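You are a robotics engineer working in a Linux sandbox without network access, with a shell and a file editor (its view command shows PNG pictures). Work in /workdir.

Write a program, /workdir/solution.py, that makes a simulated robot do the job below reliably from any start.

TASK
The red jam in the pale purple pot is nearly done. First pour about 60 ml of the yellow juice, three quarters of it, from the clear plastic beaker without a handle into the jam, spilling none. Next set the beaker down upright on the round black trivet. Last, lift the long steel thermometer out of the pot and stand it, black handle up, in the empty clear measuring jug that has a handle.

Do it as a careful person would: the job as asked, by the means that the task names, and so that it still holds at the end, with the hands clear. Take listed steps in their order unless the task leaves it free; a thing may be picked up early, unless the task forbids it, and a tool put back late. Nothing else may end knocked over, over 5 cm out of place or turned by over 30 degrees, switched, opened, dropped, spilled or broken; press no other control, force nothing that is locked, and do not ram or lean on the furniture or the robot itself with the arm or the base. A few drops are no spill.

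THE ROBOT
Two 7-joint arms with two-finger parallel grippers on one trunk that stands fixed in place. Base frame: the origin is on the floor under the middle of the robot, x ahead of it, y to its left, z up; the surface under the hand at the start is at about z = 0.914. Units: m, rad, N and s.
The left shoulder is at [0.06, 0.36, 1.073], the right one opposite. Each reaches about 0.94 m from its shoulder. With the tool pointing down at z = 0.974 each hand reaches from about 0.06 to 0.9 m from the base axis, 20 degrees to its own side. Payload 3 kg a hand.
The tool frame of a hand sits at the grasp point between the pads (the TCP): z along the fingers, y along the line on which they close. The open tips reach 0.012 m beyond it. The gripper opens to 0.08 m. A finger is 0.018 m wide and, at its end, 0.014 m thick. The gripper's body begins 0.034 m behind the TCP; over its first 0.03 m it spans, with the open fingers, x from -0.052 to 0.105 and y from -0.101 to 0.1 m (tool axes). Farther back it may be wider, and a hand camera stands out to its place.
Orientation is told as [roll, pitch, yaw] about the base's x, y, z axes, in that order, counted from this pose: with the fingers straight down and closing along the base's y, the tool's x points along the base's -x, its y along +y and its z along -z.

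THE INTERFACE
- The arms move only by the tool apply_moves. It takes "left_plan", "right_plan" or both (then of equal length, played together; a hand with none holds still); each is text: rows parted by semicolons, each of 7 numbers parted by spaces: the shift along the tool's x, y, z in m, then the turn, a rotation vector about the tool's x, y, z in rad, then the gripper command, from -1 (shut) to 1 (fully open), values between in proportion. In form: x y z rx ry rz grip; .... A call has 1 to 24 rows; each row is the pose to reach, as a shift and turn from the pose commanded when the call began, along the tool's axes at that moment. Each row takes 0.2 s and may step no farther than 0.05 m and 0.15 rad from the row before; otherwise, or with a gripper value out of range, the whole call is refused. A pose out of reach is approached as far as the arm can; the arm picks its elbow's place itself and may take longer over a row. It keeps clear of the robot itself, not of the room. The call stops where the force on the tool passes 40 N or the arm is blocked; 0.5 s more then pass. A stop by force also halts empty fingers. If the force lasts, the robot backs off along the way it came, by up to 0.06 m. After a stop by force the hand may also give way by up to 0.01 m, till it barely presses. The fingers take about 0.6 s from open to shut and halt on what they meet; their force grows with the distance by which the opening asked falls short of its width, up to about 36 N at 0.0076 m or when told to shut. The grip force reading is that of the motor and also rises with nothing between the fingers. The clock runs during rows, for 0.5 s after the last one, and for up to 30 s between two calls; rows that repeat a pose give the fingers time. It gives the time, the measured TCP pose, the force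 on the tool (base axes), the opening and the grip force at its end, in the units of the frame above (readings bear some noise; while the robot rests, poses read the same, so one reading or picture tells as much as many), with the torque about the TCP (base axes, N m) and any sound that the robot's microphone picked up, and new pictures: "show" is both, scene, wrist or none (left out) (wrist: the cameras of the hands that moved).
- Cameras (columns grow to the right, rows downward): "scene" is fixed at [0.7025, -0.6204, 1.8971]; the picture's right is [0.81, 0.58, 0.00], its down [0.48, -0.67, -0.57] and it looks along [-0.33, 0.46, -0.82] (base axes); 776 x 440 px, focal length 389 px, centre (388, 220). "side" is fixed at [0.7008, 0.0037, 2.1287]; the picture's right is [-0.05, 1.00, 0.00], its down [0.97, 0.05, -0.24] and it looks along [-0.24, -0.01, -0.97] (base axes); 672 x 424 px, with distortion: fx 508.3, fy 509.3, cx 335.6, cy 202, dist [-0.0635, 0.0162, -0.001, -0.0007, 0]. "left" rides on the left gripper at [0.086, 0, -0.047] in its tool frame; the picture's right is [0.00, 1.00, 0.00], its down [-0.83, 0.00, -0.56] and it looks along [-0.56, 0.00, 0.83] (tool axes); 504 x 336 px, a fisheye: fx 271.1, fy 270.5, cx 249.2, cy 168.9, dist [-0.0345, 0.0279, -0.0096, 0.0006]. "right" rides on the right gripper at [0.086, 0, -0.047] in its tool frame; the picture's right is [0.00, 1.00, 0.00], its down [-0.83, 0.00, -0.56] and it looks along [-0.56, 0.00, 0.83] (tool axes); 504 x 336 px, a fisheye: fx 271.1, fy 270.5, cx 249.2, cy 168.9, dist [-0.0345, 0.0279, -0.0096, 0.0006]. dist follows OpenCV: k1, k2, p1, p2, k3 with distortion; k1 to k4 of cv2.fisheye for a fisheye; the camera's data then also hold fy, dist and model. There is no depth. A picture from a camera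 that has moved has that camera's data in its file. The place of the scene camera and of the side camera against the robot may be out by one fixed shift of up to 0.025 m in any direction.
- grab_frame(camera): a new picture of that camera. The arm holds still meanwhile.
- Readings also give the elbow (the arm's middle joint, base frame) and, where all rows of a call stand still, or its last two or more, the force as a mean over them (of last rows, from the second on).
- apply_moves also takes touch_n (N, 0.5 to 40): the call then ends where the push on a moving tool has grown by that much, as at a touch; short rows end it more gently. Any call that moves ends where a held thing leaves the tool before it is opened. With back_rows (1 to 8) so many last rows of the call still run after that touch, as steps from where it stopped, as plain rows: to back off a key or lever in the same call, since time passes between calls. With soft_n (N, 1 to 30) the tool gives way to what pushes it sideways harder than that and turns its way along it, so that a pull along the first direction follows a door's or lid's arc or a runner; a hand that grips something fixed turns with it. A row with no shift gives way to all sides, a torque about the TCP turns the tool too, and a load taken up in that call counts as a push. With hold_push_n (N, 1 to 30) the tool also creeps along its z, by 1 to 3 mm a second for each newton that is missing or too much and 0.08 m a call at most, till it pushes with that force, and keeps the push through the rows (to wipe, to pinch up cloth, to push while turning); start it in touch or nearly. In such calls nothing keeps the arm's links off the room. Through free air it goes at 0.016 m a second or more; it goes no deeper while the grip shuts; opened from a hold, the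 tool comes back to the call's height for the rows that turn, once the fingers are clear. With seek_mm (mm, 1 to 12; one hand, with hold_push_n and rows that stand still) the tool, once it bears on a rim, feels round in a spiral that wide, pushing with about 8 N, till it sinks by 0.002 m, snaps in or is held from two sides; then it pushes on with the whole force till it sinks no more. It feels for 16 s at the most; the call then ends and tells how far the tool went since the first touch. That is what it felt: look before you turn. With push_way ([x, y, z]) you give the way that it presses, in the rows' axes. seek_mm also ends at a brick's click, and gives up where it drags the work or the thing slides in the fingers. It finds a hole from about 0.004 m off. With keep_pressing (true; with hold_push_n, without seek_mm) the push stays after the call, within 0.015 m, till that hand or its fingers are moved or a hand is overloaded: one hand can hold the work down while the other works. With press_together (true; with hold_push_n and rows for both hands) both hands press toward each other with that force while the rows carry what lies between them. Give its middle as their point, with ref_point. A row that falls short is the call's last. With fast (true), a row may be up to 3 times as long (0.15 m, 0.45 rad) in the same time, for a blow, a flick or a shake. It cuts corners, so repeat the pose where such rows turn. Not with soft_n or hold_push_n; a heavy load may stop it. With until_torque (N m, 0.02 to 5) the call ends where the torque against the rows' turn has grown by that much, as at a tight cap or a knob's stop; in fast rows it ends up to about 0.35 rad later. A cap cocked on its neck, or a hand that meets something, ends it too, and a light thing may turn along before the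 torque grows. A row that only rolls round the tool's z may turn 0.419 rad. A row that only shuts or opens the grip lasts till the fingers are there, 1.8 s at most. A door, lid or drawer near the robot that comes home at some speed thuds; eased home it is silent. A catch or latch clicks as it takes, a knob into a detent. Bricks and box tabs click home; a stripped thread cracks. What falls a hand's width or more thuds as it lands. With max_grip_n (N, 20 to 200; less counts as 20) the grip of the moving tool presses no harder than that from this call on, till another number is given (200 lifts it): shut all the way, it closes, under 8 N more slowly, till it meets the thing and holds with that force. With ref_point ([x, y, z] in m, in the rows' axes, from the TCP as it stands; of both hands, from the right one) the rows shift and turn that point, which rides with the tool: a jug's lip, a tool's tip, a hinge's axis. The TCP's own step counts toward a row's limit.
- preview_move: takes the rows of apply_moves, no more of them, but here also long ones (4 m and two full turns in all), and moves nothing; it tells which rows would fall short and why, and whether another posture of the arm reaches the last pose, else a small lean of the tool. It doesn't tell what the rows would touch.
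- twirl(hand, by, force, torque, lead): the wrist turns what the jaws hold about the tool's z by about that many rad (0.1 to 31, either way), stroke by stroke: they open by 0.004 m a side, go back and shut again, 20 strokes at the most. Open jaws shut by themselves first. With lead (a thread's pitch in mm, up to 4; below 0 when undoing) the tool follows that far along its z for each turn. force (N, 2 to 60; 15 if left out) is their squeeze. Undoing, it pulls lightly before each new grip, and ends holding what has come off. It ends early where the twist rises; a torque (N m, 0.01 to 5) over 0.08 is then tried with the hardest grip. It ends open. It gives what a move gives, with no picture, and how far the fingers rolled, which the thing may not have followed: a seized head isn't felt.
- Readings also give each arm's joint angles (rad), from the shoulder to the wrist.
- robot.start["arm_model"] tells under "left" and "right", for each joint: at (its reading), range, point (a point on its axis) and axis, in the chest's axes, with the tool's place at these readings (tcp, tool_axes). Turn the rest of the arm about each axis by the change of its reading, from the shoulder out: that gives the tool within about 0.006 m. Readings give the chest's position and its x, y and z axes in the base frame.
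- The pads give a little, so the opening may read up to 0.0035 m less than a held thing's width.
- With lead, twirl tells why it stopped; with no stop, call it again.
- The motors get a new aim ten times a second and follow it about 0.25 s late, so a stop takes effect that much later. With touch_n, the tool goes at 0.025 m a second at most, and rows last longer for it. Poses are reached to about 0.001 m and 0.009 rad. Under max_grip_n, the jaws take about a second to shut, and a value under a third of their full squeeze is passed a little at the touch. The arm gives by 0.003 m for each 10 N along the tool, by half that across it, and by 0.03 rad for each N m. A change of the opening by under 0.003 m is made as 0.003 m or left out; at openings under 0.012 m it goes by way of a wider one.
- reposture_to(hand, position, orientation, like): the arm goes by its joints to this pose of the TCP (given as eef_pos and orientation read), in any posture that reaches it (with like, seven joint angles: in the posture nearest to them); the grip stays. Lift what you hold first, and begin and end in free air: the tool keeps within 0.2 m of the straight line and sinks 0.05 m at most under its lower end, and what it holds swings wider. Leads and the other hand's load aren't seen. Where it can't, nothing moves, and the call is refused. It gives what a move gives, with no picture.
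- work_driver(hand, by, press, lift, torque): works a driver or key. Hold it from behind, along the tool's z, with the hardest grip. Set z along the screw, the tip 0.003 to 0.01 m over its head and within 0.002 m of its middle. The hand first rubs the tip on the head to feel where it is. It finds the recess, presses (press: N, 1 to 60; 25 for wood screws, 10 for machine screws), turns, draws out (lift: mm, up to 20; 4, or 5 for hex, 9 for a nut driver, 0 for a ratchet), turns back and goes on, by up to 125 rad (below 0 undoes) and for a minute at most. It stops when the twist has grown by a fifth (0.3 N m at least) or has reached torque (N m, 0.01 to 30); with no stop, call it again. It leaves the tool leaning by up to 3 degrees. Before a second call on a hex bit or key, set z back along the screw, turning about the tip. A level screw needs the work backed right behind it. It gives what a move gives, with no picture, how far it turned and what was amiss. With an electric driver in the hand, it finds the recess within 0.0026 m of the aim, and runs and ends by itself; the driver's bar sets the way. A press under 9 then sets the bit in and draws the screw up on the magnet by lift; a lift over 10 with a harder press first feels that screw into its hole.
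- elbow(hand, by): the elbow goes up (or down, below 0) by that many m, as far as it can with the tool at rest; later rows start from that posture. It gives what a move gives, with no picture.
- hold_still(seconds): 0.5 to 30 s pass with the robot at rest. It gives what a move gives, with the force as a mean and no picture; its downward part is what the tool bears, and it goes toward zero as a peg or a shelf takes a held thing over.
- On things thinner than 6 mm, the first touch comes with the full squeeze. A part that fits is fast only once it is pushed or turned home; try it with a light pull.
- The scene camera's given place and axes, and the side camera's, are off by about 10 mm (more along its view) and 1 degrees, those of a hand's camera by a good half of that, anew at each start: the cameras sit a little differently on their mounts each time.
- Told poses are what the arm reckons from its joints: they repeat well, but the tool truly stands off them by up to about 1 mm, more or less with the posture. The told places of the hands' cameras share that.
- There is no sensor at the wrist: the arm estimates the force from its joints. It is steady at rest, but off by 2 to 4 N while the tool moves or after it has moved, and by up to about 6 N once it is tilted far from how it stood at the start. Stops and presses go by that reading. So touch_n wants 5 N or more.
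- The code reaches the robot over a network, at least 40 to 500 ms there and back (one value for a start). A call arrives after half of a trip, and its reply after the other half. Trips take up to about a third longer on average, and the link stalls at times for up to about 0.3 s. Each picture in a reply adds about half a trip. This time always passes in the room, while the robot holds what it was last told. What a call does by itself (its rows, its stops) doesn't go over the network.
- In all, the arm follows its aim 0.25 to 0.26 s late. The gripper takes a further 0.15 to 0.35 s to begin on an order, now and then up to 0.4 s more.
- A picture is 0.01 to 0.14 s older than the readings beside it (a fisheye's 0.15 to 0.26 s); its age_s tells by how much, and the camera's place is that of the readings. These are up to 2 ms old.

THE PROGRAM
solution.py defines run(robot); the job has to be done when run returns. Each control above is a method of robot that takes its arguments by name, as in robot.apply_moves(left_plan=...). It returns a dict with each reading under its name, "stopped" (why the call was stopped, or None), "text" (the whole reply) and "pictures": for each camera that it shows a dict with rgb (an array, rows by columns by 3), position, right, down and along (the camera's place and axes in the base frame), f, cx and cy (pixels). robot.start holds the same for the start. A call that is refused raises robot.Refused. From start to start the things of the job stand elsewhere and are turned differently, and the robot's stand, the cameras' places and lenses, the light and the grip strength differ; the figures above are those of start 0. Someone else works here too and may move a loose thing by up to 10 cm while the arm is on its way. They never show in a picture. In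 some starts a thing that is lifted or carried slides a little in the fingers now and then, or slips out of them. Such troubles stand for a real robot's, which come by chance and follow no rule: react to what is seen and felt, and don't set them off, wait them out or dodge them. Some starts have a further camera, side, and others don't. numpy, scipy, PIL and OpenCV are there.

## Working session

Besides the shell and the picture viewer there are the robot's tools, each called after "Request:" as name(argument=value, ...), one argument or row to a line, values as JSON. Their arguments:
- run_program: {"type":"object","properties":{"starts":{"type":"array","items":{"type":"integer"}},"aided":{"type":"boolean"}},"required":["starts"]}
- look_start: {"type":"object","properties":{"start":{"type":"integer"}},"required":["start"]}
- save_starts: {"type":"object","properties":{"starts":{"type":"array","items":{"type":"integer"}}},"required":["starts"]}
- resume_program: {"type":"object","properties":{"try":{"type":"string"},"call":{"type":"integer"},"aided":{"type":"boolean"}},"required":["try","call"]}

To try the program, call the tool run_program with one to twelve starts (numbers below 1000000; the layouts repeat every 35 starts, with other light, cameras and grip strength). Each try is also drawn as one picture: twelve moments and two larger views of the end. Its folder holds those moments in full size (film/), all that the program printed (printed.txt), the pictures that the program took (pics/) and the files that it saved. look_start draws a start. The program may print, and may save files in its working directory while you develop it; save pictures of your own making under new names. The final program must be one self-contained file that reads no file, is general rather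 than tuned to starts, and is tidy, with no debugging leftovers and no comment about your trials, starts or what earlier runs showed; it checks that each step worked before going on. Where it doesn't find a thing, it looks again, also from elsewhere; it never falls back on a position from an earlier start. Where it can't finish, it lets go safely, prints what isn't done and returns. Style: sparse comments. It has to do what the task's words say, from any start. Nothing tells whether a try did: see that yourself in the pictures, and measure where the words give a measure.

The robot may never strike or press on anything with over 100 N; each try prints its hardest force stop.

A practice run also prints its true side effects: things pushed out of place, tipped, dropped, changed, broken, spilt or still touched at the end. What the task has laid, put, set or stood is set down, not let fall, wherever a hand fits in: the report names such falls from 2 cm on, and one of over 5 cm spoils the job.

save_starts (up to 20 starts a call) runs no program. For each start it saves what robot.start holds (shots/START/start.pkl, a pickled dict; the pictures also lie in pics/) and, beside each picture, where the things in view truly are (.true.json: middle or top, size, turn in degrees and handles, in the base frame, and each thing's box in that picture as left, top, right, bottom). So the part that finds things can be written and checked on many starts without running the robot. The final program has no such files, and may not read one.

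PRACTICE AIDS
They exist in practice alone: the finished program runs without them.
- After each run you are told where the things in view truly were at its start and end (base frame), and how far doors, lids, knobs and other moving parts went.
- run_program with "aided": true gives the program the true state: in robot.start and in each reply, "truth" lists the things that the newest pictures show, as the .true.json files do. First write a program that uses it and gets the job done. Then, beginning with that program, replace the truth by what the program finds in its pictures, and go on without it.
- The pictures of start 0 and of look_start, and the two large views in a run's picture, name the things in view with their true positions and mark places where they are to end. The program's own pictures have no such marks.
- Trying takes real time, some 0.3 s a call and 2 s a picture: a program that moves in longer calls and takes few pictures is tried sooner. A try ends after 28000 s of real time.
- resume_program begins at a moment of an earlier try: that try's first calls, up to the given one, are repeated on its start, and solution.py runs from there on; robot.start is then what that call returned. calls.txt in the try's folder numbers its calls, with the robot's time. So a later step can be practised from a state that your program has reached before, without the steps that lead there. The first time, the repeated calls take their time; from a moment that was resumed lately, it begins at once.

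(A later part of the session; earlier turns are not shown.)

```bash
cd /workdir && cat parts/e_job.py 2>/dev/null || cat parts/e_job*
```

```text
def pinched(sign):
    """The beaker's pose in the tool frame when the fingers pinch its wall; its x points to them."""
    slant = turn([0, np.arctan(BEAKER_FLARE), 0])
    R = slant @ np.array([[0.0, sign, 0.0], [sign, 0.0, 0.0], [0.0, 0.0, -1.0]])
    return inverse((np.array([PINCH_RADIUS, 0, PINCH_HEIGHT]), R))


def flat_place(felt):
    """Where the beaker's faceted wall is flat, from the openings felt at some places round it."""
    places = np.linspace(-PINCH_RANGE, PINCH_RANGE, 113)
    misfits = [(BEAKER_WALL + BEAKER_RIDGE * np.abs(np.sin(BEAKER_FACETS * (at - places) / 2)) - width) ** 2
               for at, width in felt]
    return places[np.argmin((1 + np.arange(len(felt))) @ misfits)]


def tipped(lip, way, lean):
    """The beaker's pose when it leans that way with its lip at, or while nothing flows above, the given point."""
    axes = turn(UP * (way + np.pi)) @ turn([0, -lean, 0])
    lift = BEAKER_HEIGHT * max(np.cos(lean + 6 * DEG) - np.cos(72 * DEG), 0)
    return lip + UP * lift - axes @ [-beaker_radius(BEAKER_HEIGHT), 0, BEAKER_HEIGHT], axes


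def from_above(height, distance):
    return lambda place: [[view_pose(place + UP * height, distance, yaw, 86)] for yaw in range(-150, 151, 30)]


ASIDE = (0.42, 0.46, 1.31, -75, 50)
BEAKER_BALLS = np.array([(*p, 0.009) for h in (0.008, 0.094) for p in ring(UP * h, beaker_radius(h) - 0.004, 8)]
                        + [(0, 0, h, 0.038) for h in (0.038, 0.064)])
THERMOMETER_BALLS = np.array([(a, 0.004, h, 0.014) for a in (-0.016, 0.016) for h in np.linspace(-0.152, 0.06, 9)])


class Job:
    def __init__(self, robot):
        room = self.room = Room()
        self.left, self.right = Arm(robot, "left", room), Arm(robot, "right", room)
        self.left.other, self.right.other = self.right, self.left
        self.pot = Round(room, "pot", POT_CIRCLES, POT_REACH, POT_HEIGHT, 0.22)
        self.beaker = Round(room, "beaker", beaker_circles(JUICE_ML), 0.045, BEAKER_HEIGHT, 0.2)
        self.trivet = Round(room, "trivet", TRIVET_CIRCLES, TRIVET_RADIUS, TRIVET_HEIGHT, 0.25)
        self.jug = Round(room, "jug", JUG_CIRCLES, JUG_REACH, JUG_HEIGHT, 0.33)
        self.thermometer, self.spatula, self.grasp = None, None, None
        self.juice, self.start = JUICE_ML, None

    def look_from(self, arm, x, y, z, yaw, dip):
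        arm.travel([[(np.array([x, arm.sign * y, z]), view_pose(np.zeros(3), 0, arm.sign * yaw, dip)[1])]])
        return arm.look()

    def survey(self):
        room, views = self.room, {"left": [], "right": []}
        room.level = TOP + 0.336
        for arm in (self.left, self.right):
            arm.go(np.array([min(arm.p[0], 0.45), arm.p[1], 1.34]))
        outer = [(0.42, 0.48, 1.31, 0, 76), ASIDE]
        inner = [(0.45, 0.14, 1.33, 0, 72), (0.42, 0.2, 1.33, 60, 62)]
        for arm, stops in ((self.left, outer[::-1]), (self.right, inner + outer), (self.left, inner)):
            views[arm.side] += [self.look_from(arm, *stop) for stop in stops]
        for arm in (self.left, self.right):
            arm.fix = find_mount(views[arm.side])
        views = views["left"] + views["right"]
        room.edge = find_edge(views)
        for thing in (self.pot, self.beaker, self.trivet, self.jug):
            thing.put(thing.search(views)[0])
        if not self.note_pot(views):
            self.find_pot()
        room.level = TOP

    def note_pot(self, views):
        """Finds the pot and what stands in it."""
        if not self.pot.find(views, self.pot.place, LAST_ROW):
            return False
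        way, score = find_spatula(views, self.pot.place)
        if self.spatula is None or score > 0.35:
            self.spatula = way
        self.room.rods["spatula"] = (*(self.pot.place + SPATULA[[2, -1]] @ turn(UP * self.spatula).T), 0.02)
        pose, score = find_clipped(views, self.pot.place)
        if score > 1:
            self.note_thermometer(pose)
        return score > 1

    def note_thermometer(self, pose):
        self.thermometer = middle, F = pose
        self.room.rods["thermometer"] = (middle - 0.06 * F[:, 2], middle + 0.145 * F[:, 2], 0.036)

    def note_beaker(self, place):
        self.beaker.level = TOP + TRIVET_HEIGHT * (apart(place, self.trivet.place) < TRIVET_RADIUS)
        self.beaker.circles = beaker_circles(self.juice)
        self.beaker.put(at_height(place, self.beaker.level))

    def find_pot(self):
        arm = self.right
        for yaws in ((0, 60), (-60, 120), (30, -30)):
            views = []
            for yaw in yaws:
                arm.travel([[view_pose(self.pot.place + UP * 0.12, d, yaw + off, dip)]
                            for d in (0.42, 0.48) for off in (0, -20, 20) for dip in (60, 75)])
                views.append(arm.look())
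            if self.note_pot(views) or self.pot.find(views) and self.note_pot(views):
                self.look_from(arm, *ASIDE)
                return
        raise Trouble("the pot with the thermometer wasn't found")

    def sight(self, arm, thing, poses, lowest=FINGER_ROW, **travel):
        """Goes to one of poses(place) and finds the thing from there; follows it if it stands elsewhere."""
        guess = thing.place
        others = list(ring(guess, 0.1, 4)) + [np.array([self.room.edge + x, arm.sign * y, thing.level])
                                              for x in (0.12, 0.25) for y in (0.2, 0.4, 0.58)]
        for _ in range(14):
            try:
                i = arm.travel(poses(guess), **travel)
                views = [arm.look()]
            except NoWay:
                views = []
            if views and (thing.find(views, guess, lowest) or thing.find(views, None, lowest)):
                if apart(thing.place, guess) < 0.012:
                    return i
                guess = thing.place
            elif others:
                guess = others.pop(0)
            else:
                break
        raise Trouble("the %s wasn't found" % thing.name)

    def pinch(self, way):
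        """The hand's pose for pinching the beaker's wall on that side."""
        return chained((self.beaker.place, turn(UP * way)), inverse(pinched(self.left.sign)))

    def seat_pinch(self, way):
        """Shuts the fingers on the wall, trying along it till the pads lie flat: from a ridge the beaker could snap aside."""
        arm, felt, off = self.left, [], 0.0
        arm.jaws(0)
        while BEAKER_WALL + 0.0003 + 0.0001 * max(len(felt) - 4, 0) < arm.width < 0.009 and len(felt) < 9:
            felt.append((off, arm.width))
            off = flat_place(felt)
            arm.jaws(0.02)
            arm.go(*self.pinch(way + off), step=0.005, spin=0.07)
            arm.jaws(0)
        return 0.001 < arm.width < 0.009

    def take_beaker(self):
        arm, beaker, ways = self.left, self.beaker, np.arange(0, 360, 15) * DEG
        for _ in range(5):
            arm.jaws(PINCH_GAP)
            self.sight(arm, beaker, from_above(0.03, 0.25))
            self.note_beaker(beaker.place)
            options = []
            for way in ways:
                p, R = self.pinch(way)
                beside = [self.pinch(way - PINCH_RANGE), self.pinch(way + PINCH_RANGE)]
                options.append([(p - 0.06 * R[:, 2], R), (p, R), *beside, (p + UP * 0.06, R)])
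            i = arm.travel(options, 0.3 * np.maximum(np.cos(ways), 0), near=("beaker",))
            if not beaker.stays([arm.look()], 0.006):
                continue
            if arm.go(*options[i][1], step=0.005, touch_n=8) and beaker.stays([arm.look()], 0.008):
                if self.seat_pinch(ways[i]):
                    arm.hold(pinched(arm.sign), BEAKER_BALLS)
                    del self.room.drums["beaker"]
                    # The pinched wall hangs plumb, so that a slide along it doesn't kick the juice sideways.
                    plumb = arm.p, turn(np.cross(UP, arm.R[:, 2])) @ arm.R
                    arm.follow([raised((arm.p, arm.R), 0.006), raised(plumb, 0.025), raised(plumb, 0.06)], 0.012)
                    return
                arm.jaws(PINCH_GAP)
            arm.go(arm.p - 0.06 * arm.R[:, 2], step=0.015)
        raise Trouble("the beaker couldn't be grasped")

    def read_juice(self, doubt):
        """Measures the juice in the held beaker, and notes how the beaker lies in the fingers."""
        arm, readings = self.left, []
        for _ in range(3):
            ml, held, share = gauge(arm.look(1.0), (arm.at, arm.axes), pinched(arm.sign), self.juice, doubt)
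            if share > 0.4:
                readings.append(ml)
                arm.hold(held, BEAKER_BALLS)
                if share > 0.5 and abs(ml - self.juice) < 4:
                    break
        if readings:
            self.juice = np.median(readings)

    def tip(self, spout, lean, spin=0.06):
        arm = self.left
        leans = np.linspace(np.arccos((arm.R @ arm.held[1])[2, 2]), lean, 7)[1:]
        if not arm.follow([arm.carrying(*tipped(*spout, a)) for a in leans], spin=spin):
            raise Trouble("the beaker couldn't be tipped")

    def over_pot(self):
        """Brings the beaker over the jam, as upright as the arm's reach allows, and leans it, not yet pouring.
        Gives the point for its lip with the way it leans, and the lean at which it came."""
        arm, pot = self.left, self.pot
        plans = [(shift + UP * h, way, lean) for way in np.arange(0, 360, 15) * DEG for lean in CARRY_LEANS
                 for shift in [np.zeros(3), *ring(np.zeros(3), 0.035, 6)] for h in (0.06, 0.085, 0.12)]
        for _ in range(4):
            towards = bearing(arm.chain.point[0] - pot.place)
            spatula = np.linspace(0.025, 0.12, 10)[:, None] * heading(self.spatula)
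            costs = [4 * p[2] + 4 * np.hypot(*p[:2]) + 0.1 * (1 - np.cos(way - towards)) + 1.5 * lean ** 2
                     + 15 * max(0.045 - apart(p + 0.02 * heading(way), spatula.T).min(), 0) for p, way, lean in plans]
            rim = pot.place + UP * POT_HEIGHT
            options = [[arm.carrying(*tipped(rim + p, way, a)) for a in (lean, READ_LEAN, 65 * DEG, 85 * DEG)]
                       for p, way, lean in plans]
            p, way, lean = plans[arm.travel(options, costs, keep=120)]
            spout = rim + p, way
            self.tip(spout, READ_LEAN)
            views = [arm.look(), arm.other.look()]
            if pot.stays(views, 0.012):
                return spout, lean
            self.tip(spout, lean)
            if not self.note_pot(views):
                arm.travel(self.uprights(self.beaker.place, 0.05))
                self.find_pot()
        raise Trouble("the pot doesn't stay in its place")

    def measure_out(self, spout):
        """Tips the beaker to the lean at which a quarter of the juice stays, reads the rest and corrects it."""
        self.read_juice(20)
        self.start = self.start or self.juice
        keep, bias, spare = self.start * (1 - POUR_SHARE), 0.0, 0.5
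        for _ in range(5):
            if self.juice < keep + 5:
                break
            last = tip_angle(keep + spare) + bias
            self.tip(spout, tip_angle(self.juice) + bias - 7 * DEG)
            self.tip(spout, last, 0.015)
            self.juice = keep + spare
            self.left.rest(2.5)
            self.tip(spout, 52 * DEG)
            self.read_juice(20)
            bias, spare = np.clip(last - tip_angle(self.juice), -5 * DEG, 5 * DEG), 2
        if abs(self.juice - keep) > 10:
            print("The amount isn't right: %.0f ml were poured." % (self.start - self.juice))

    def pour(self):
        if not self.left.held:
            self.take_beaker()
        spout, lean = self.over_pot()
        try:
            self.measure_out(spout)
        finally:
            if self.left.held:
                self.tip(spout, lean)

    def lower(self, arm, pose, over, under):
        """Lowers the held thing till it bears on something; tells whether it did so within that much of the pose."""
        arm.go(*raised(pose, over), step=0.01, touch_n=8)
        for push in (5, 7):
            if arm.go(*raised(pose, -under), step=0.002, touch_n=push):
                return False
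            if arm.at[2] - pose[0][2] < 0.005:
                break
        return arm.at[2] - pose[0][2] < over

    def uprights(self, place, height):
        poses = [self.left.carrying(place + UP * height, turn(UP * way)) for way in np.arange(0, 360, 20) * DEG]
        return [[raised(pose, 0.07), raised(pose, 0.012)] for pose in poses]

    def leave_beaker(self, place):
        arm = self.left
        arm.release(PINCH_GAP)
        arm.go(arm.p - 0.07 * arm.R[:, 2], step=0.015)
        self.note_beaker(place)

    def set_beaker_down(self):
        arm, beaker, trivet = self.left, self.beaker, self.trivet
        for _ in range(4):
            if not arm.held:
                self.take_beaker()
            i = self.sight(arm, trivet, lambda p: self.uprights(p, TRIVET_HEIGHT), LAST_ROW, near=("trivet",))
            self.read_juice(1)
            above, near = self.uprights(trivet.place, TRIVET_HEIGHT)[i]
            if not self.lower(arm, raised(near, -0.012), 0.025, 0.02):
                arm.go(*above, step=0.015)
                continue
            self.leave_beaker(trivet.place)
            self.sight(arm, beaker, from_above(0.03, 0.25))
            if trivet.find([arm.look()], trivet.place) and apart(beaker.place, trivet.place) < 0.04:
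                self.park(arm)
                return
        raise Trouble("the beaker doesn't stand on the trivet")

    def inspect_thermometer(self):
        """Looks at the thermometer on the rim from two sides and fits its handle."""
        arm, views = self.right, []
        middle, F = self.thermometer
        angles = [(yaw, dip) for yaw in range(-120, 121, 15) for dip in (30, 45, 60)]
        for side in (-30, 30):
            costs = [abs(wrap(2 * ((yaw - side) * DEG - bearing(F[:, 1])))) + 0.01 * abs(dip - 40) for yaw, dip in angles]
            arm.travel([[view_pose(middle + 0.1 * F[:, 2], 0.24, *angle)] for angle in angles], costs, keep=30)
            views.append(arm.look())
        if not self.note_pot(views):
            self.find_pot()
            return False
        # After a slip the clip may hold it higher than before.
        fits = [fit_handle(views, raised(self.thermometer, h)) for h in ((0, 0.012, 0.024, 0.036) if self.grasp else (0,))]
        pose, shares = max(fits, key=lambda fit: sum(fit[1]))
        self.note_thermometer(pose)
        return min(shares) > 0.3 and max(shares) > 0.5

    def take_thermometer(self):
        arm = self.right
        slants = [(slant * DEG, way) for slant in (50, 60, 70, 80, 90) for way in (1, -1)]
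        for _ in range(5):
            arm.jaws(0.08)
            if not self.inspect_thermometer():
                continue
            middle, F = self.thermometer
            _, out, up = F.T
            options = []
            for slant, way in slants:
                x, z = up * np.sin(slant) + way * out * np.cos(slant), way * out * np.sin(slant) - up * np.cos(slant)
                p, R = middle + GRIP_HEIGHT * up - 0.002 * z, np.stack([x, np.cross(z, x), z], 1)
                options.append([(p - 0.06 * z, R), (p, R), (p + 0.055 * up, R),
                                (at_height(p - 0.09 * out, TOP + 0.431), turn(np.cross(up, UP)) @ R)])
            costs = [0.23 * abs(slant - 60 * DEG) + 0.1 * (way < 0) for slant, way in slants]
            before, grasp, drawn, lifted = options[arm.travel(options, costs, near=("thermometer",))]
            pose, shares = fit_handle([arm.look()], self.thermometer)
            if shares[0] < 0.3 or np.linalg.norm(pose[0] - middle + GRIP_HEIGHT * (pose[1][:, 2] - up)) > 0.007:
                continue
            if arm.go(*grasp, step=0.005, touch_n=7):
                arm.jaws(0)
                if 0.03 < arm.width < 0.046:
                    self.grasp = grasp, drawn, lifted
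                    self.feel_thermometer()
                    if arm.go(*drawn, step=0.008):
                        out_of_pot = arm.go(*lifted)
                        del self.room.rods["thermometer"]
                        if not out_of_pot:
                            raise Trouble("the thermometer doesn't come out of the pot")
                        return
                    arm.go(*grasp, step=0.004, touch_n=10)
                arm.release(0.08)
            arm.go(*before, step=0.01)
        raise Trouble("the thermometer couldn't be grasped")

    def clip_back(self):
        arm, (grasp, drawn, lifted) = self.right, self.grasp
        arm.travel([[lifted]])
        arm.go(*drawn, touch_n=10)
        arm.go(*grasp, step=0.003, touch_n=15)
        arm.release(0.08)
        arm.go(arm.p - 0.06 * arm.R[:, 2], step=0.01)
        self.note_thermometer(self.thermometer)

    def feel_thermometer(self):
        """Notes how the thermometer hangs in the hand: its loop tapers, so the opening tells how far it has slid."""
        middle, F = chained(inverse(self.grasp[0]), self.thermometer)
        slid = np.interp(self.right.width, [0.0354, 0.0362, 0.0385, 0.0407], [0.018, 0.011, 0, -0.012])
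        self.right.hold((middle + slid * F[:, 2], F), THERMOMETER_BALLS)

    def hanging(self, foot, yaw, lean):
        """The hand's pose with the thermometer's foot there, its face towards yaw and its handle leaning that way."""
        axes = turn(UP * (yaw + np.pi / 2)) @ turn([lean, 0, 0])
        return self.right.carrying(foot + FOOT_DEPTH * axes[:, 2], axes)

    def facing_jug(self, place):
        """Poses from which the camera sees the jug past the held thermometer, which hangs as straight as that allows."""
        F, options = self.right.held[1], []
        lean = np.clip(np.arccos(-F[2, 2]) - 62 * DEG, 0, 15 * DEG) * np.sign(F[2, 1])
        for yaw in np.arange(0, 360, 15) * DEG:
            for height in (0.41, 0.46):
                R = self.hanging(place, yaw, -lean)[1]
                ray = R @ CAMERA_AXES @ [0, -0.15, 1]
                options.append([(place + UP * 0.07 + ray * height / ray[2] - R @ CAMERA_AT, R)])
        return options

    def stand_in_jug(self, shift):
        """Lowers the thermometer into the jug, `shift` beside its middle, leans it on the rim and lets go."""
        arm, yaws, options = self.right, np.arange(0, 360, 15) * DEG, []
        self.feel_thermometer()
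        for yaw in yaws:
            poses = [self.hanging(self.jug.place + UP * (JUG_FLOOR + height) + (shift + ahead) * heading(yaw), yaw, lean * DEG)
                     for height, ahead, lean in ((JUG_HEIGHT + 0.04, 0, 0), (0.1, 0, 0), (0.035, 0.028, 7.3))]
            # The open fingers go a little lower before they draw back, to pass under the tie on the loop.
            p, R = raised(poses[-1], -0.047)
            back = -0.06 * unit(R[:, 2] * [1, 1, 0])
            options.append(poses + [(p, R), (p + back, R), (p + 2 * back + UP * 0.04, R)])
        above, inside, leaning, low, *away = options[arm.travel(options, 0.15 * np.abs(np.cos(yaws)), near=("jug",), empty=3)]
        entered = arm.go(*inside, step=0.005, touch_n=7) and arm.go(*leaning, step=0.015)
        if entered and self.lower(arm, raised(leaning, -0.035), 0.03, 0.045):
            arm.release(0.05)
            if arm.p[2] > low[0][2]:
                arm.go(*low, step=0.005)
            arm.jaws(0.08)
            arm.follow(away, 0.01)
            self.room.rods["standing"] = (at_height(low[0], TOP + 0.12), low[0] + UP * 0.04, 0.05)
            return True
        arm.follow([inside, above] if arm.p[2] < inside[0][2] else [above], 0.015)
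        return False

    def in_jug(self):
        """Checks that the black handle stands over the jug."""
        arm, jug = self.right, self.jug
        for yaw in (None, 0, -60, 60):
            if yaw is not None:
                arm.travel([[view_pose(jug.place + UP * 0.26, 0.26, yaw + off, dip)]
                            for off in (0, -20, 20) for dip in (35, 50)])
            pose, shares = find_leaning([arm.look()], jug.place)
            if shares[0] > 0.4:
                self.note_thermometer(pose)
                return True
        return False

    def stand_thermometer(self):
        arm, jug = self.right, self.jug
        if arm.held:
            self.clip_back()
        elif "standing" in self.room.rods and self.in_jug():
            return self.park(arm)
        self.sight(arm, jug, from_above(0.07, 0.3))
        self.take_thermometer()
        for shift in (0, 0, 0.025, -0.025):
            self.sight(arm, jug, self.facing_jug, 200)
            if self.stand_in_jug(shift):
                if not self.in_jug():
                    raise Trouble("the thermometer isn't seen standing in the jug")
                return self.park(arm)
        raise Trouble("the thermometer couldn't be lowered into the jug")

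    def park(self, arm):
        places = [np.array([0.36, 0.5, 1.33]) if arm is self.left else at_height(arm.p - 0.05 * arm.R[:, 2], 1.35)]
        places += [np.array([0.33, arm.sign * y, 1.36]) for y in (0.2, 0.35)]
        arm.travel([[(p, DOWN if k or arm is self.left else arm.R)] for k, p in enumerate(places)], [0, 1, 1])
        if arm is self.left:
            arm.raise_elbow()

    def attempt(self, step):
        """Does the step, beginning it anew if it goes wrong."""
        for _ in range(2):
            try:
                return step()
            except Slipped as slip:
                slip.arm.go(slip.arm.p + UP * 0.05, step=0.015)
                if slip.arm is self.left:
                    self.note_beaker(slip.place)
            except (Trouble, ValueError) as trouble:
                print("Trying again: %s." % trouble)
                for arm in (self.left, self.right):
                    arm.raise_elbow()
                    arm.variety += 0.2
        return step()

    def put_back(self):
        """Sets down what the hands still hold: the beaker where it stood or on the trivet, the thermometer on the pot's rim."""
        arm, places = self.left, [self.beaker.place, self.trivet.place + UP * TRIVET_HEIGHT]
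        if arm.held:
            options = [option for place in places for option in self.uprights(place, 0)]
            i = arm.travel(options, near=("trivet",))
            self.lower(arm, raised(options[i][1], -0.012), 0.04, 0.02)
            self.leave_beaker(places[2 * i // len(options)])
            self.park(arm)
        if self.right.held:
            self.clip_back()


def run(robot):
    job = Job(robot)
    steps = [("finding the things", job.survey), ("pouring the juice", job.pour),
             ("setting the beaker on the trivet", job.set_beaker_down),
             ("standing the thermometer in the jug", job.stand_thermometer)]
    for k, (_, step) in enumerate(steps):
        try:
            job.attempt(step)
        except (Trouble, ValueError) as trouble:
            print("Not done: %s (%s)." % (", ".join(name for name, _ in steps[k:]), trouble))
            try:
                job.attempt(job.put_back)
            except Trouble as trouble:
                print("What the hand holds couldn't be set down (%s)." % trouble)
            return
    print("Done; about %.0f of %.0f ml of juice were poured." % (job.start - job.juice, job.start))
```

```bash
cd /workdir && ls runs | tail -12; d=$(ls -d runs/043_* | head -1); ls $d; for d in runs/043_*; do echo "== $d"; cat $d/printed.txt | tail -5; grep -n -i "refus" $d/calls.txt | cut -c1-400; done; sed -n 790,860p solution.py
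```

```text
042_start2005
042_start2015
043_start2016
043_start2017
043_start2018
043_start2019
043_start2020
043_start2021
043_start2022
043_start2023
043_start2024
043_start2025
calls.txt
film
film.png
pics
printed.txt
solution.py
== runs/043_start2016
Done; about 62 of 81 ml of juice were poured.
== runs/043_start2017
Done; about 60 of 77 ml of juice were poured.
== runs/043_start2018
Done; about 60 of 77 ml of juice were poured.
== runs/043_start2019
Done; about 56 of 77 ml of juice were poured.
== runs/043_start2020
Done; about 60 of 79 ml of juice were poured.
== runs/043_start2021
Done; about 60 of 76 ml of juice were poured.
== runs/043_start2022
Done; about 58 of 76 ml of juice were poured.
== runs/043_start2023
Done; about 65 of 79 ml of juice were poured.
== runs/043_start2024
Done; about 64 of 82 ml of juice were poured.
== runs/043_start2025
Done; about 59 of 80 ml of juice were poured.
            settle = max(1 - k / 6, 0)
            slack, miss = np.minimum(slack, self.chain.slack(q) + 0.3 * settle), np.maximum(miss, off)
            gap = np.minimum(gap, self.room.gap(body, self.chain.radii) + 0.05 * settle)
        cost = cost + crowding(gap - 0.005) + BARRED * (miss > 0.008) + 5 * np.maximum(0.4 - slack, 0) ** 2 + 2 * (slack < 0.06)
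        for _ in range(40):
            k = cost.argmin()
            if cost[k] > BARRED / 2:
                break
            if self.reaches(p[k], R[k]):
                return index[k], list(zip(p[k, :n], R[k, :n]))
            cost = cost + np.exp(-np.linalg.norm(R - R[k], axis=(2, 3)).max(1) - 10 * np.linalg.norm(p - p[k], axis=2).max(1))
            cost[k] = np.inf
        return None

    def rows(self, poses):
        rows, spin = [], np.zeros(3)
        for p, R in poses:
            short = rotvec(self.R.T @ R)
            spin = min((short, short - 2 * np.pi * unit(short + 1e-12)), key=lambda v: np.linalg.norm(v - spin))
            rows.append(np.r_[self.R.T @ (p - self.p), spin, self.grip])
        return {self.side + "_plan": "; ".join(" ".join("%.5f" % v for v in row) for row in rows)}

    def reaches(self, p, R):
        some = np.unique(np.linspace(1, len(p) - 1, 24).round().astype(int))
        try:
            return "fall short" not in self.robot.preview_move(**self.rows(zip(p[some], R[some])))["text"]
        except self.robot.Refused:
            return False

    def follow(self, poses, step=None, spin=None, tries=3, **options):
        """Goes through the poses, more gently with a load; tells whether the hand got to the end."""
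        pace = (0.024, 0.09, 4) if self.held else (0.04, 0.13, 2)
        parts = eased([(self.p, self.R)] + list(poses), step or pace[0], spin or pace[1], pace[2])
        for k, rows in enumerate(parts):
            try:
                self.read(self.robot.apply_moves(**self.rows(rows), **options))
            except self.robot.Refused:
                # A call that breaks off may have moved the hand: go on from where it is.
                self.rest(0.5)
                self.p, self.R = self.at, self.axes
                done = np.argmin([np.linalg.norm(p - self.p) + 0.2 * np.linalg.norm(R - self.R) for p, R in rows])
                return tries > 0 and self.follow(sum(parts[k + 1:], rows[done:]), step, spin, tries - 1, **options)
            missed = np.linalg.norm(self.at - rows[-1][0]) > 0.015
            short = self.reply["stopped"] or "out of reach" in self.reply["text"] or missed
            self.p, self.R = (self.at, self.axes) if short else rows[-1]
            if "left the tool" in str(self.reply["stopped"]):
                self.rest(1.0)
            self.check_load()
            if short:
                return False
        return True

    def go(self, p, R=None, **options):
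        return self.follow([(p, self.R if R is None else R)], **options)

    def travel(self, options, costs=0.0, **limits):
        """Goes to the first pose of the best option and gives that option's number."""
        for _ in range(3):
            i, way = self.choose(options, costs, **limits)
            if self.follow(way):
                return i
        raise Trouble("the %s arm was stopped on its way" % self.side)

    def insist(self, call):
        """Repeats a call that goes nowhere till the robot accepts it."""
        for k in range(5):
            try:
                return call(k)
            except self.robot.Refused as refusal:
                reason = refusal
        raise Trouble(str(reason))
```

```bash
cd /workdir && d=runs/043_start2023; cut -c1-260 $d/calls.txt | sed -n 28,62p
```

```text
28 31.5 s apply_moves
29 32.7 s hold_still
30 32.9 s grab_frame
31 33.2 s preview_move
32 35.8 s apply_moves
33 37.0 s hold_still
34 37.2 s grab_frame
35 43.0 s apply_moves
36 43.5 s preview_move
37 45.9 s apply_moves
38 47.1 s hold_still
39 47.2 s grab_frame
40 48.3 s preview_move
41 51.4 s apply_moves
42 52.5 s hold_still
43 52.7 s grab_frame
44 56.3 s apply_moves
45 57.4 s hold_still
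46 57.6 s grab_frame
47 59.6 s apply_moves
48 60.9 s apply_moves
49 62.2 s apply_moves
50 63.4 s apply_moves
51 64.7 s apply_moves
52 66.4 s apply_moves
53 67.5 s apply_moves
54 70.0 s apply_moves
55 76.5 s preview_move
56 81.1 s apply_moves
57 85.8 s apply_moves
58 89.5 s apply_moves
59 90.7 s hold_still
60 90.8 s grab_frame
61 92.0 s hold_still
62 92.2 s grab_frame
```

Request:
run_program(
  starts=[2026,2027,2028,2029,2030,2031,2032,2033,2034,2040,2043,2050],
  aided=false,
)

```text
start 2026: the program ran to its end; ended at 239 s after 141 calls; force stops 0; side effects: none; picture: runs/044_start2026/film.png
truly, at the start (base frame, m): measuring beaker middle [0.332, 0.2, 0.965], turned -10.0 degrees; jam pot middle [0.39, -0.064, 0.975], turned 91.0 degrees; trivet top [0.409, 0.525, 0.932], turned 54.0 degrees; jam thermometer middle [0.258, -0.022, 1.08], turned 71.0 degrees; measuring jug top [0.407, -0.599, 0.918], turned -165.0 degrees; dotted spatula middle [0.423, -0.166, 1.015], turned -162.0 degrees; strawberry middle [0.61, -0.32, 0.929], turned -90.0 degrees; thermometer clip middle [0.258, -0.018, 1.024], turned to -7.7 degrees (shut -19.0, open 25.0)
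truly, at the end (base frame, m): measuring beaker middle [0.41, 0.525, 0.983], turned -139.0 degrees; jam pot middle [0.39, -0.064, 0.975], turned 91.0 degrees; trivet top [0.409, 0.525, 0.932], turned 54.0 degrees; jam thermometer middle [0.408, -0.559, 1.081], turned -171.0 degrees; measuring jug top [0.407, -0.599, 0.918], turned -165.0 degrees; trivet middle [0.409, 0.525, 0.923], turned 54.0 degrees; dotted spatula middle [0.423, -0.166, 1.015], turned -161.0 degrees; measuring jug middle [0.393, -0.603, 0.986], turned -165.0 degrees
truly, parts that move: thermometer clip turns from -19 (shut) to 25 (open) degrees: -7.7 at the start, -19 to -7.7 on the way, -19 at the end; cooktop light key slides from 0 (shut) to 2 (open) mm: -0 at the start, -0 to -0 on the way, -0 at the end; drawer cabinet top drawer slides from 0 (shut) to 400 (open) mm: 0 at the start, 0 to 0 on the way, 0 at the end; dial turns from 0 (shut) to 355 (open) degrees: 0 at the start, 0 to 0 on the way, 0 at the end; front right burner knob turns from 0 (shut) to 165 (open) degrees: 0 at the start, 0 to 0 on the way, 0 at the end; back right burner knob turns from 0 (shut) to 165 (open) degrees: 0 at the start, 0 to 0 on the way, 0 at the end; kitchen scale tare button slides from 0 (shut) to 2 (open) mm: -0 at the start, -0 to -0 on the way, -0 at the end
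Done; about 60 of 79 ml of juice were poured.

start 2027: the program ran to its end; ended at 216 s after 134 calls; force stops 0; side effects: none; picture: runs/044_start2027/film.png
truly, at the start (base frame, m): measuring beaker middle [0.566, 0.18, 0.965], turned 0.0 degrees; jam pot middle [0.511, -0.084, 0.975], turned -9.0 degrees; trivet top [0.431, 0.506, 0.932], turned -94.0 degrees; jam thermometer middle [0.575, 0.039, 1.08], turned -28.0 degrees; measuring jug top [0.445, -0.4, 0.918], turned -180.0 degrees; dotted spatula middle [0.405, -0.099, 1.015], turned 99.0 degrees; thermometer clip middle [0.579, 0.038, 1.024], turned to -7.7 degrees (shut -19.0, open 25.0); measuring jug middle [0.43, -0.4, 0.986], turned -180.0 degrees; trivet middle [0.431, 0.506, 0.923], turned -94.0 degrees
truly, at the end (base frame, m): measuring beaker middle [0.428, 0.504, 0.983], turned -171.0 degrees; jam pot middle [0.511, -0.084, 0.975], turned -9.0 degrees; trivet top [0.431, 0.506, 0.932], turned -94.0 degrees; jam thermometer middle [0.427, -0.362, 1.081], turned -148.0 degrees; measuring jug top [0.445, -0.4, 0.918], turned -179.0 degrees; dotted spatula middle [0.405, -0.099, 1.015], turned 99.0 degrees; thermometer clip middle [0.43, -0.376, 1.028], turned to -19.0 degrees (shut -19.0, open 25.0); trivet middle [0.431, 0.506, 0.923], turned -94.0 degrees; measuring jug middle [0.43, -0.4, 0.986], turned -179.0 degrees
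truly, parts that move: thermometer clip turns from -19 (shut) to 25 (open) degrees: -7.7 at the start, -19 to -7.7 on the way, -19 at the end; dial turns from 0 (shut) to 355 (open) degrees: 0 at the start, 0 to 0 on the way, 0 at the end; front right burner knob turns from 0 (shut) to 165 (open) degrees: 0 at the start, 0 to 0 on the way, 0 at the end; back right burner knob turns from 0 (shut) to 165 (open) degrees: 0 at the start, 0 to 0 on the way, 0 at the end
Done; about 59 of 77 ml of juice were poured.

start 2028: the program ran to its end; ended at 210 s after 134 calls; force stops 0; side effects: none; picture: runs/044_start2028/film.png
truly, at the start (base frame, m): measuring beaker middle [0.468, 0.285, 0.965], turned 18.0 degrees; jam pot middle [0.605, -0.028, 0.975], turned 79.0 degrees; trivet top [0.477, 0.507, 0.932], turned -160.0 degrees; jam thermometer middle [0.484, 0.04, 1.08], turned 60.0 degrees; measuring jug top [0.511, -0.473, 0.918], turned 58.0 degrees; dotted spatula middle [0.617, -0.135, 1.015], turned -173.0 degrees; thermometer clip middle [0.485, 0.044, 1.024], turned to -7.7 degrees (shut -19.0, open 25.0); measuring jug middle [0.519, -0.461, 0.986], turned 58.0 degrees; trivet middle [0.477, 0.507, 0.923], turned -160.0 degrees; strawberry middle [0.71, -0.32, 0.929], turned -90.0 degrees
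truly, at the end (base frame, m): measuring beaker middle [0.48, 0.507, 0.983], turned -144.0 degrees; jam pot middle [0.605, -0.028, 0.975], turned 79.0 degrees; trivet top [0.477, 0.507, 0.932], turned -160.0 degrees; jam thermometer middle [0.509, -0.515, 1.081], turned 2.0 degrees; measuring jug top [0.511, -0.473, 0.918], turned 58.0 degrees; thermometer clip middle [0.513, -0.501, 1.028], turned to -19.0 degrees (shut -19.0, open 25.0); measuring jug middle [0.519, -0.461, 0.986], turned 58.0 degrees; trivet middle [0.477, 0.507, 0.923], turned -160.0 degrees; dotted spatula middle [0.617, -0.135, 1.015], turned -173.0 degrees
truly, parts that move: thermometer clip turns from -19 (shut) to 25 (open) degrees: -7.7 at the start, -19 to -7.7 on the way, -19 at the end; drawer cabinet top drawer slides from 0 (shut) to 400 (open) mm: 0 at the start, 0 to 0 on the way, 0 at the end; dial turns from 0 (shut) to 355 (open) degrees: 0 at the start, 0 to 0 on the way, 0 at the end; front right burner knob turns from 0 (shut) to 165 (open) degrees: 0 at the start, 0 to 0 on the way, 0 at the end; back right burner knob turns from 0 (shut) to 165 (open) degrees: 0 at the start, 0 to 0 on the way, 0 at the end; kitchen scale tare button slides from 0 (shut) to 2 (open) mm: -0 at the start, -0 to -0 on the way, -0 at the end
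Done; about 60 of 81 ml of juice were poured.

start 2029: the simulator could not run this start; take another

start 2030: the simulator could not run this start; take another

start 2031: the simulator could not run this start; take another

start 2032: the program ran to its end; ended at 222 s after 129 calls; force stops 0; side effects: none; picture: runs/044_start2032/film.png
truly, at the start (base frame, m): measuring beaker middle [0.358, 0.117, 0.965], turned -76.0 degrees; jam pot middle [0.395, -0.162, 0.975], turned 3.0 degrees; trivet top [0.328, 0.316, 0.932], turned -73.0 degrees; jam thermometer middle [0.433, -0.029, 1.08], turned -17.0 degrees; measuring jug top [0.311, -0.604, 0.918], turned -37.0 degrees; thermometer clip middle [0.437, -0.029, 1.024], turned to -7.7 degrees (shut -19.0, open 25.0); jar lid middle [0.695, 0.13, 0.994], turned -80.0 degrees; dotted spatula middle [0.294, -0.198, 1.015], turned 110.0 degrees; strawberry middle [0.56, -0.37, 0.929], turned -90.0 degrees; strawberry middle [0.6, -0.42, 0.93], turned -23.0 degrees; strawberry middle [0.55, -0.465, 0.929], turned 111.0 degrees; strawberry middle [0.64, -0.386, 0.927], turned 46.0 degrees; capped canning jar middle [0.695, 0.13, 0.956], turned -80.0 degrees; dial middle [0.705, 0.015, 0.962], turned to 0.0 degrees (shut 0.0, open 355.0); strawberry middle [0.65, -0.455, 0.93], turned 178.0 degrees; open canning jar middle [0.695, 0.23, 0.956], turned -60.0 degrees
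truly, at the end (base frame, m): measuring beaker middle [0.329, 0.313, 0.983], turned -163.0 degrees; jam pot middle [0.395, -0.162, 0.975], turned 3.0 degrees; trivet top [0.328, 0.316, 0.932], turned -73.0 degrees; jam thermometer middle [0.327, -0.564, 1.081], turned 162.0 degrees; measuring jug top [0.311, -0.604, 0.918], turned -37.0 degrees; dotted spatula middle [0.294, -0.198, 1.015], turned 111.0 degrees; measuring jug middle [0.323, -0.613, 0.986], turned -37.0 degrees; trivet middle [0.328, 0.316, 0.923], turned -73.0 degrees
truly, parts that move: thermometer clip turns from -19 (shut) to 25 (open) degrees: -7.7 at the start, -19 to -7.5 on the way, -19 at the end; dial turns from 0 (shut) to 355 (open) degrees: 0 at the start, 0 to 0 on the way, 0 at the end; drawer cabinet top drawer slides from 0 (shut) to 400 (open) mm: 0 at the start, 0 to 0 on the way, 0 at the end; kitchen scale tare button slides from 0 (shut) to 2 (open) mm: -0 at the start, -0 to -0 on the way, -0 at the end
Done; about 62 of 81 ml of juice were poured.

start 2033: the simulator could not run this start; take another

start 2034: the program ran to its end; ended at 226 s after 132 calls; force stops 0; side effects: none; picture: runs/044_start2034/film.png
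truly, at the start (base frame, m): measuring beaker middle [0.642, 0.231, 0.965], turned -118.0 degrees; jam pot middle [0.482, -0.045, 0.975], turned -81.0 degrees; trivet top [0.462, 0.432, 0.932], turned -94.0 degrees; jam thermometer middle [0.619, -0.067, 1.08], turned -100.0 degrees; measuring jug top [0.433, -0.449, 0.918], turned -20.0 degrees; thermometer clip middle [0.619, -0.071, 1.024], turned to -7.7 degrees (shut -19.0, open 25.0); dotted spatula middle [0.434, 0.051, 1.015], turned 27.0 degrees; jar lid middle [0.795, 0.18, 0.994], turned -80.0 degrees; measuring jug middle [0.447, -0.454, 0.986], turned -20.0 degrees
truly, at the end (base frame, m): measuring beaker middle [0.451, 0.432, 0.983], turned 170.0 degrees; jam pot middle [0.482, -0.045, 0.975], turned -81.0 degrees; trivet top [0.462, 0.432, 0.932], turned -94.0 degrees; jam thermometer middle [0.439, -0.408, 1.082], turned 180.0 degrees; measuring jug top [0.433, -0.449, 0.918], turned -20.0 degrees; thermometer clip middle [0.435, -0.42, 1.028], turned to -19.0 degrees (shut -19.0, open 25.0); trivet middle [0.462, 0.432, 0.923], turned -94.0 degrees; dotted spatula middle [0.434, 0.051, 1.015], turned 28.0 degrees; measuring jug middle [0.447, -0.454, 0.986], turned -20.0 degrees
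truly, parts that move: thermometer clip turns from -19 (shut) to 25 (open) degrees: -7.7 at the start, -19 to -7.7 on the way, -19 at the end; dial turns from 0 (shut) to 355 (open) degrees: 0 at the start, 0 to 0 on the way, 0 at the end; front right burner knob turns from 0 (shut) to 165 (open) degrees: 0 at the start, 0 to 0 on the way, 0 at the end; back right burner knob turns from 0 (shut) to 165 (open) degrees: 0 at the start, 0 to 0 on the way, 0 at the end
Done; about 60 of 80 ml of juice were poured.

start 2040: the program ran to its end; ended at 263 s after 140 calls; force stops 0; side effects: none; picture: runs/044_start2040/film.png
truly, at the start (base frame, m): measuring beaker middle [0.616, 0.269, 0.965], turned 79.0 degrees; jam pot middle [0.415, 0.011, 0.975], turned -86.0 degrees; trivet top [0.393, 0.563, 0.932], turned 166.0 degrees; jam thermometer middle [0.549, -0.025, 1.08], turned -106.0 degrees; measuring jug top [0.356, -0.363, 0.918], turned 56.0 degrees; dotted spatula middle [0.377, 0.111, 1.015], turned 21.0 degrees; strawberry middle [0.61, -0.27, 0.929], turned -90.0 degrees; measuring jug middle [0.364, -0.351, 0.986], turned 56.0 degrees; jar lid middle [0.745, 0.23, 0.994], turned -80.0 degrees
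truly, at the end (base frame, m): measuring beaker middle [0.393, 0.559, 0.983], turned 53.0 degrees; jam pot middle [0.415, 0.011, 0.975], turned -86.0 degrees; trivet top [0.393, 0.563, 0.932], turned 166.0 degrees; jam thermometer middle [0.357, -0.322, 1.081], turned -180.0 degrees; trivet middle [0.393, 0.563, 0.923], turned 166.0 degrees; dotted spatula middle [0.377, 0.111, 1.015], turned 22.0 degrees; measuring jug middle [0.364, -0.351, 0.986], turned 55.0 degrees
truly, parts that move: dial turns from 0 (shut) to 355 (open) degrees: 0 at the start, 0 to 0 on the way, 0 at the end; drawer cabinet top drawer slides from 0 (shut) to 400 (open) mm: 0 at the start, 0 to 0 on the way, 0 at the end; thermometer clip turns from -19 (shut) to 25 (open) degrees: -7.7 at the start, -7.7 to -7.7 on the way, -7.7 at the end; front right burner knob turns from 0 (shut) to 165 (open) degrees: 0 at the start, 0 to 0 on the way, 0 at the end; back right burner knob turns from 0 (shut) to 165 (open) degrees: 0 at the start, 0 to 0 on the way, 0 at the end; wide cabinet drawer slides from 0 (shut) to 400 (open) mm: 0 at the start, 0 to 0 on the way, 0 at the end
Done; about 61 of 81 ml of juice were poured.

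start 2043: the program ran to its end; ended at 215 s after 132 calls; force stops 0; side effects: none; picture: runs/044_start2043/film.png
truly, at the start (base frame, m): measuring beaker middle [0.359, 0.21, 0.965], turned 93.0 degrees; jam pot middle [0.442, -0.058, 0.975], turned -91.0 degrees; trivet top [0.431, 0.419, 0.932], turned 161.0 degrees; jam thermometer middle [0.573, -0.104, 1.08], turned -110.0 degrees; measuring jug top [0.379, -0.427, 0.918], turned -81.0 degrees; dotted spatula middle [0.412, 0.045, 1.015], turned 17.0 degrees; strawberry middle [0.61, -0.32, 0.929], turned -90.0 degrees; skimmer middle [0.992, -0.23, 1.257], turned -175.0 degrees; strawberry middle [0.69, -0.336, 0.927], turned 46.0 degrees; strawberry middle [0.65, -0.37, 0.93], turned -23.0 degrees; slotted spoon middle [0.992, -0.33, 1.267], turned 173.0 degrees; strawberry middle [0.6, -0.415, 0.929], turned 111.0 degrees; strawberry middle [0.7, -0.405, 0.93], turned 178.0 degrees
truly, at the end (base frame, m): measuring beaker middle [0.431, 0.42, 0.983], turned 117.0 degrees; jam pot middle [0.442, -0.058, 0.975], turned -91.0 degrees; trivet top [0.431, 0.419, 0.932], turned 161.0 degrees; jam thermometer middle [0.375, -0.384, 1.082], turned -173.0 degrees; measuring jug top [0.379, -0.427, 0.918], turned -81.0 degrees; trivet middle [0.431, 0.419, 0.923], turned 161.0 degrees; dotted spatula middle [0.412, 0.045, 1.015], turned 17.0 degrees; measuring jug middle [0.381, -0.442, 0.986], turned -81.0 degrees
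truly, parts that move: drawer cabinet top drawer slides from 0 (shut) to 400 (open) mm: 0 at the start, 0 to 0 on the way, 0 at the end; dial turns from 0 (shut) to 355 (open) degrees: 0 at the start, 0 to 0 on the way, 0 at the end; front right burner knob turns from 0 (shut) to 165 (open) degrees: 0 at the start, 0 to 0 on the way, 0 at the end; wide cabinet drawer slides from 0 (shut) to 400 (open) mm: 0 at the start, 0 to 0 on the way, 0 at the end
Done; about 63 of 81 ml of juice were poured.

start 2050: the program ran to its end; ended at 217 s after 128 calls; force stops 0; side effects: none; picture: runs/044_start2050/film.png
truly, at the start (base frame, m): measuring beaker middle [0.524, 0.187, 0.965], turned 3.0 degrees; jam pot middle [0.475, -0.07, 0.975], turned -91.0 degrees; trivet top [0.377, 0.423, 0.932], turned 166.0 degrees; jam thermometer middle [0.606, -0.116, 1.08], turned -110.0 degrees; measuring jug top [0.438, -0.483, 0.918], turned 163.0 degrees; thermometer clip middle [0.605, -0.12, 1.024], turned to -7.7 degrees (shut -19.0, open 25.0); strawberry middle [0.61, -0.32, 0.929], turned -90.0 degrees; dotted spatula middle [0.445, 0.033, 1.015], turned 17.0 degrees; strawberry middle [0.65, -0.37, 0.93], turned -23.0 degrees; strawberry middle [0.6, -0.415, 0.929], turned 111.0 degrees; measuring jug middle [0.424, -0.479, 0.986], turned 163.0 degrees; strawberry middle [0.69, -0.336, 0.927], turned 46.0 degrees; strawberry middle [0.7, -0.405, 0.93], turned 178.0 degrees; bruised strawberry middle [0.66, -0.457, 0.927], turned -113.0 degrees; slotted spoon middle [0.992, -0.33, 1.267], turned 173.0 degrees; skimmer middle [0.992, -0.23, 1.257], turned -175.0 degrees
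truly, at the end (base frame, m): measuring beaker middle [0.377, 0.422, 0.983], turned -55.0 degrees; jam pot middle [0.475, -0.07, 0.975], turned -91.0 degrees; trivet top [0.377, 0.423, 0.932], turned 166.0 degrees; jam thermometer middle [0.444, -0.442, 1.081], turned 180.0 degrees; measuring jug top [0.438, -0.483, 0.918], turned 163.0 degrees; trivet middle [0.377, 0.423, 0.923], turned 166.0 degrees; measuring jug middle [0.424, -0.479, 0.986], turned 163.0 degrees; dotted spatula middle [0.445, 0.033, 1.015], turned 17.0 degrees
truly, parts that move: thermometer clip turns from -19 (shut) to 25 (open) degrees: -7.7 at the start, -7.7 to -7.7 on the way, -7.7 at the end; dial turns from 0 (shut) to 355 (open) degrees: 0 at the start, 0 to 0 on the way, 0 at the end; drawer cabinet top drawer slides from 0 (shut) to 400 (open) mm: 0 at the start, 0 to 0 on the way, 0 at the end; front right burner knob turns from 0 (shut) to 165 (open) degrees: 0 at the start, 0 to 0 on the way, 0 at the end; back right burner knob turns from 0 (shut) to 165 (open) degrees: 0 at the start, 0 to 0 on the way, 0 at the end
Done; about 60 of 81 ml of juice were poured.
```

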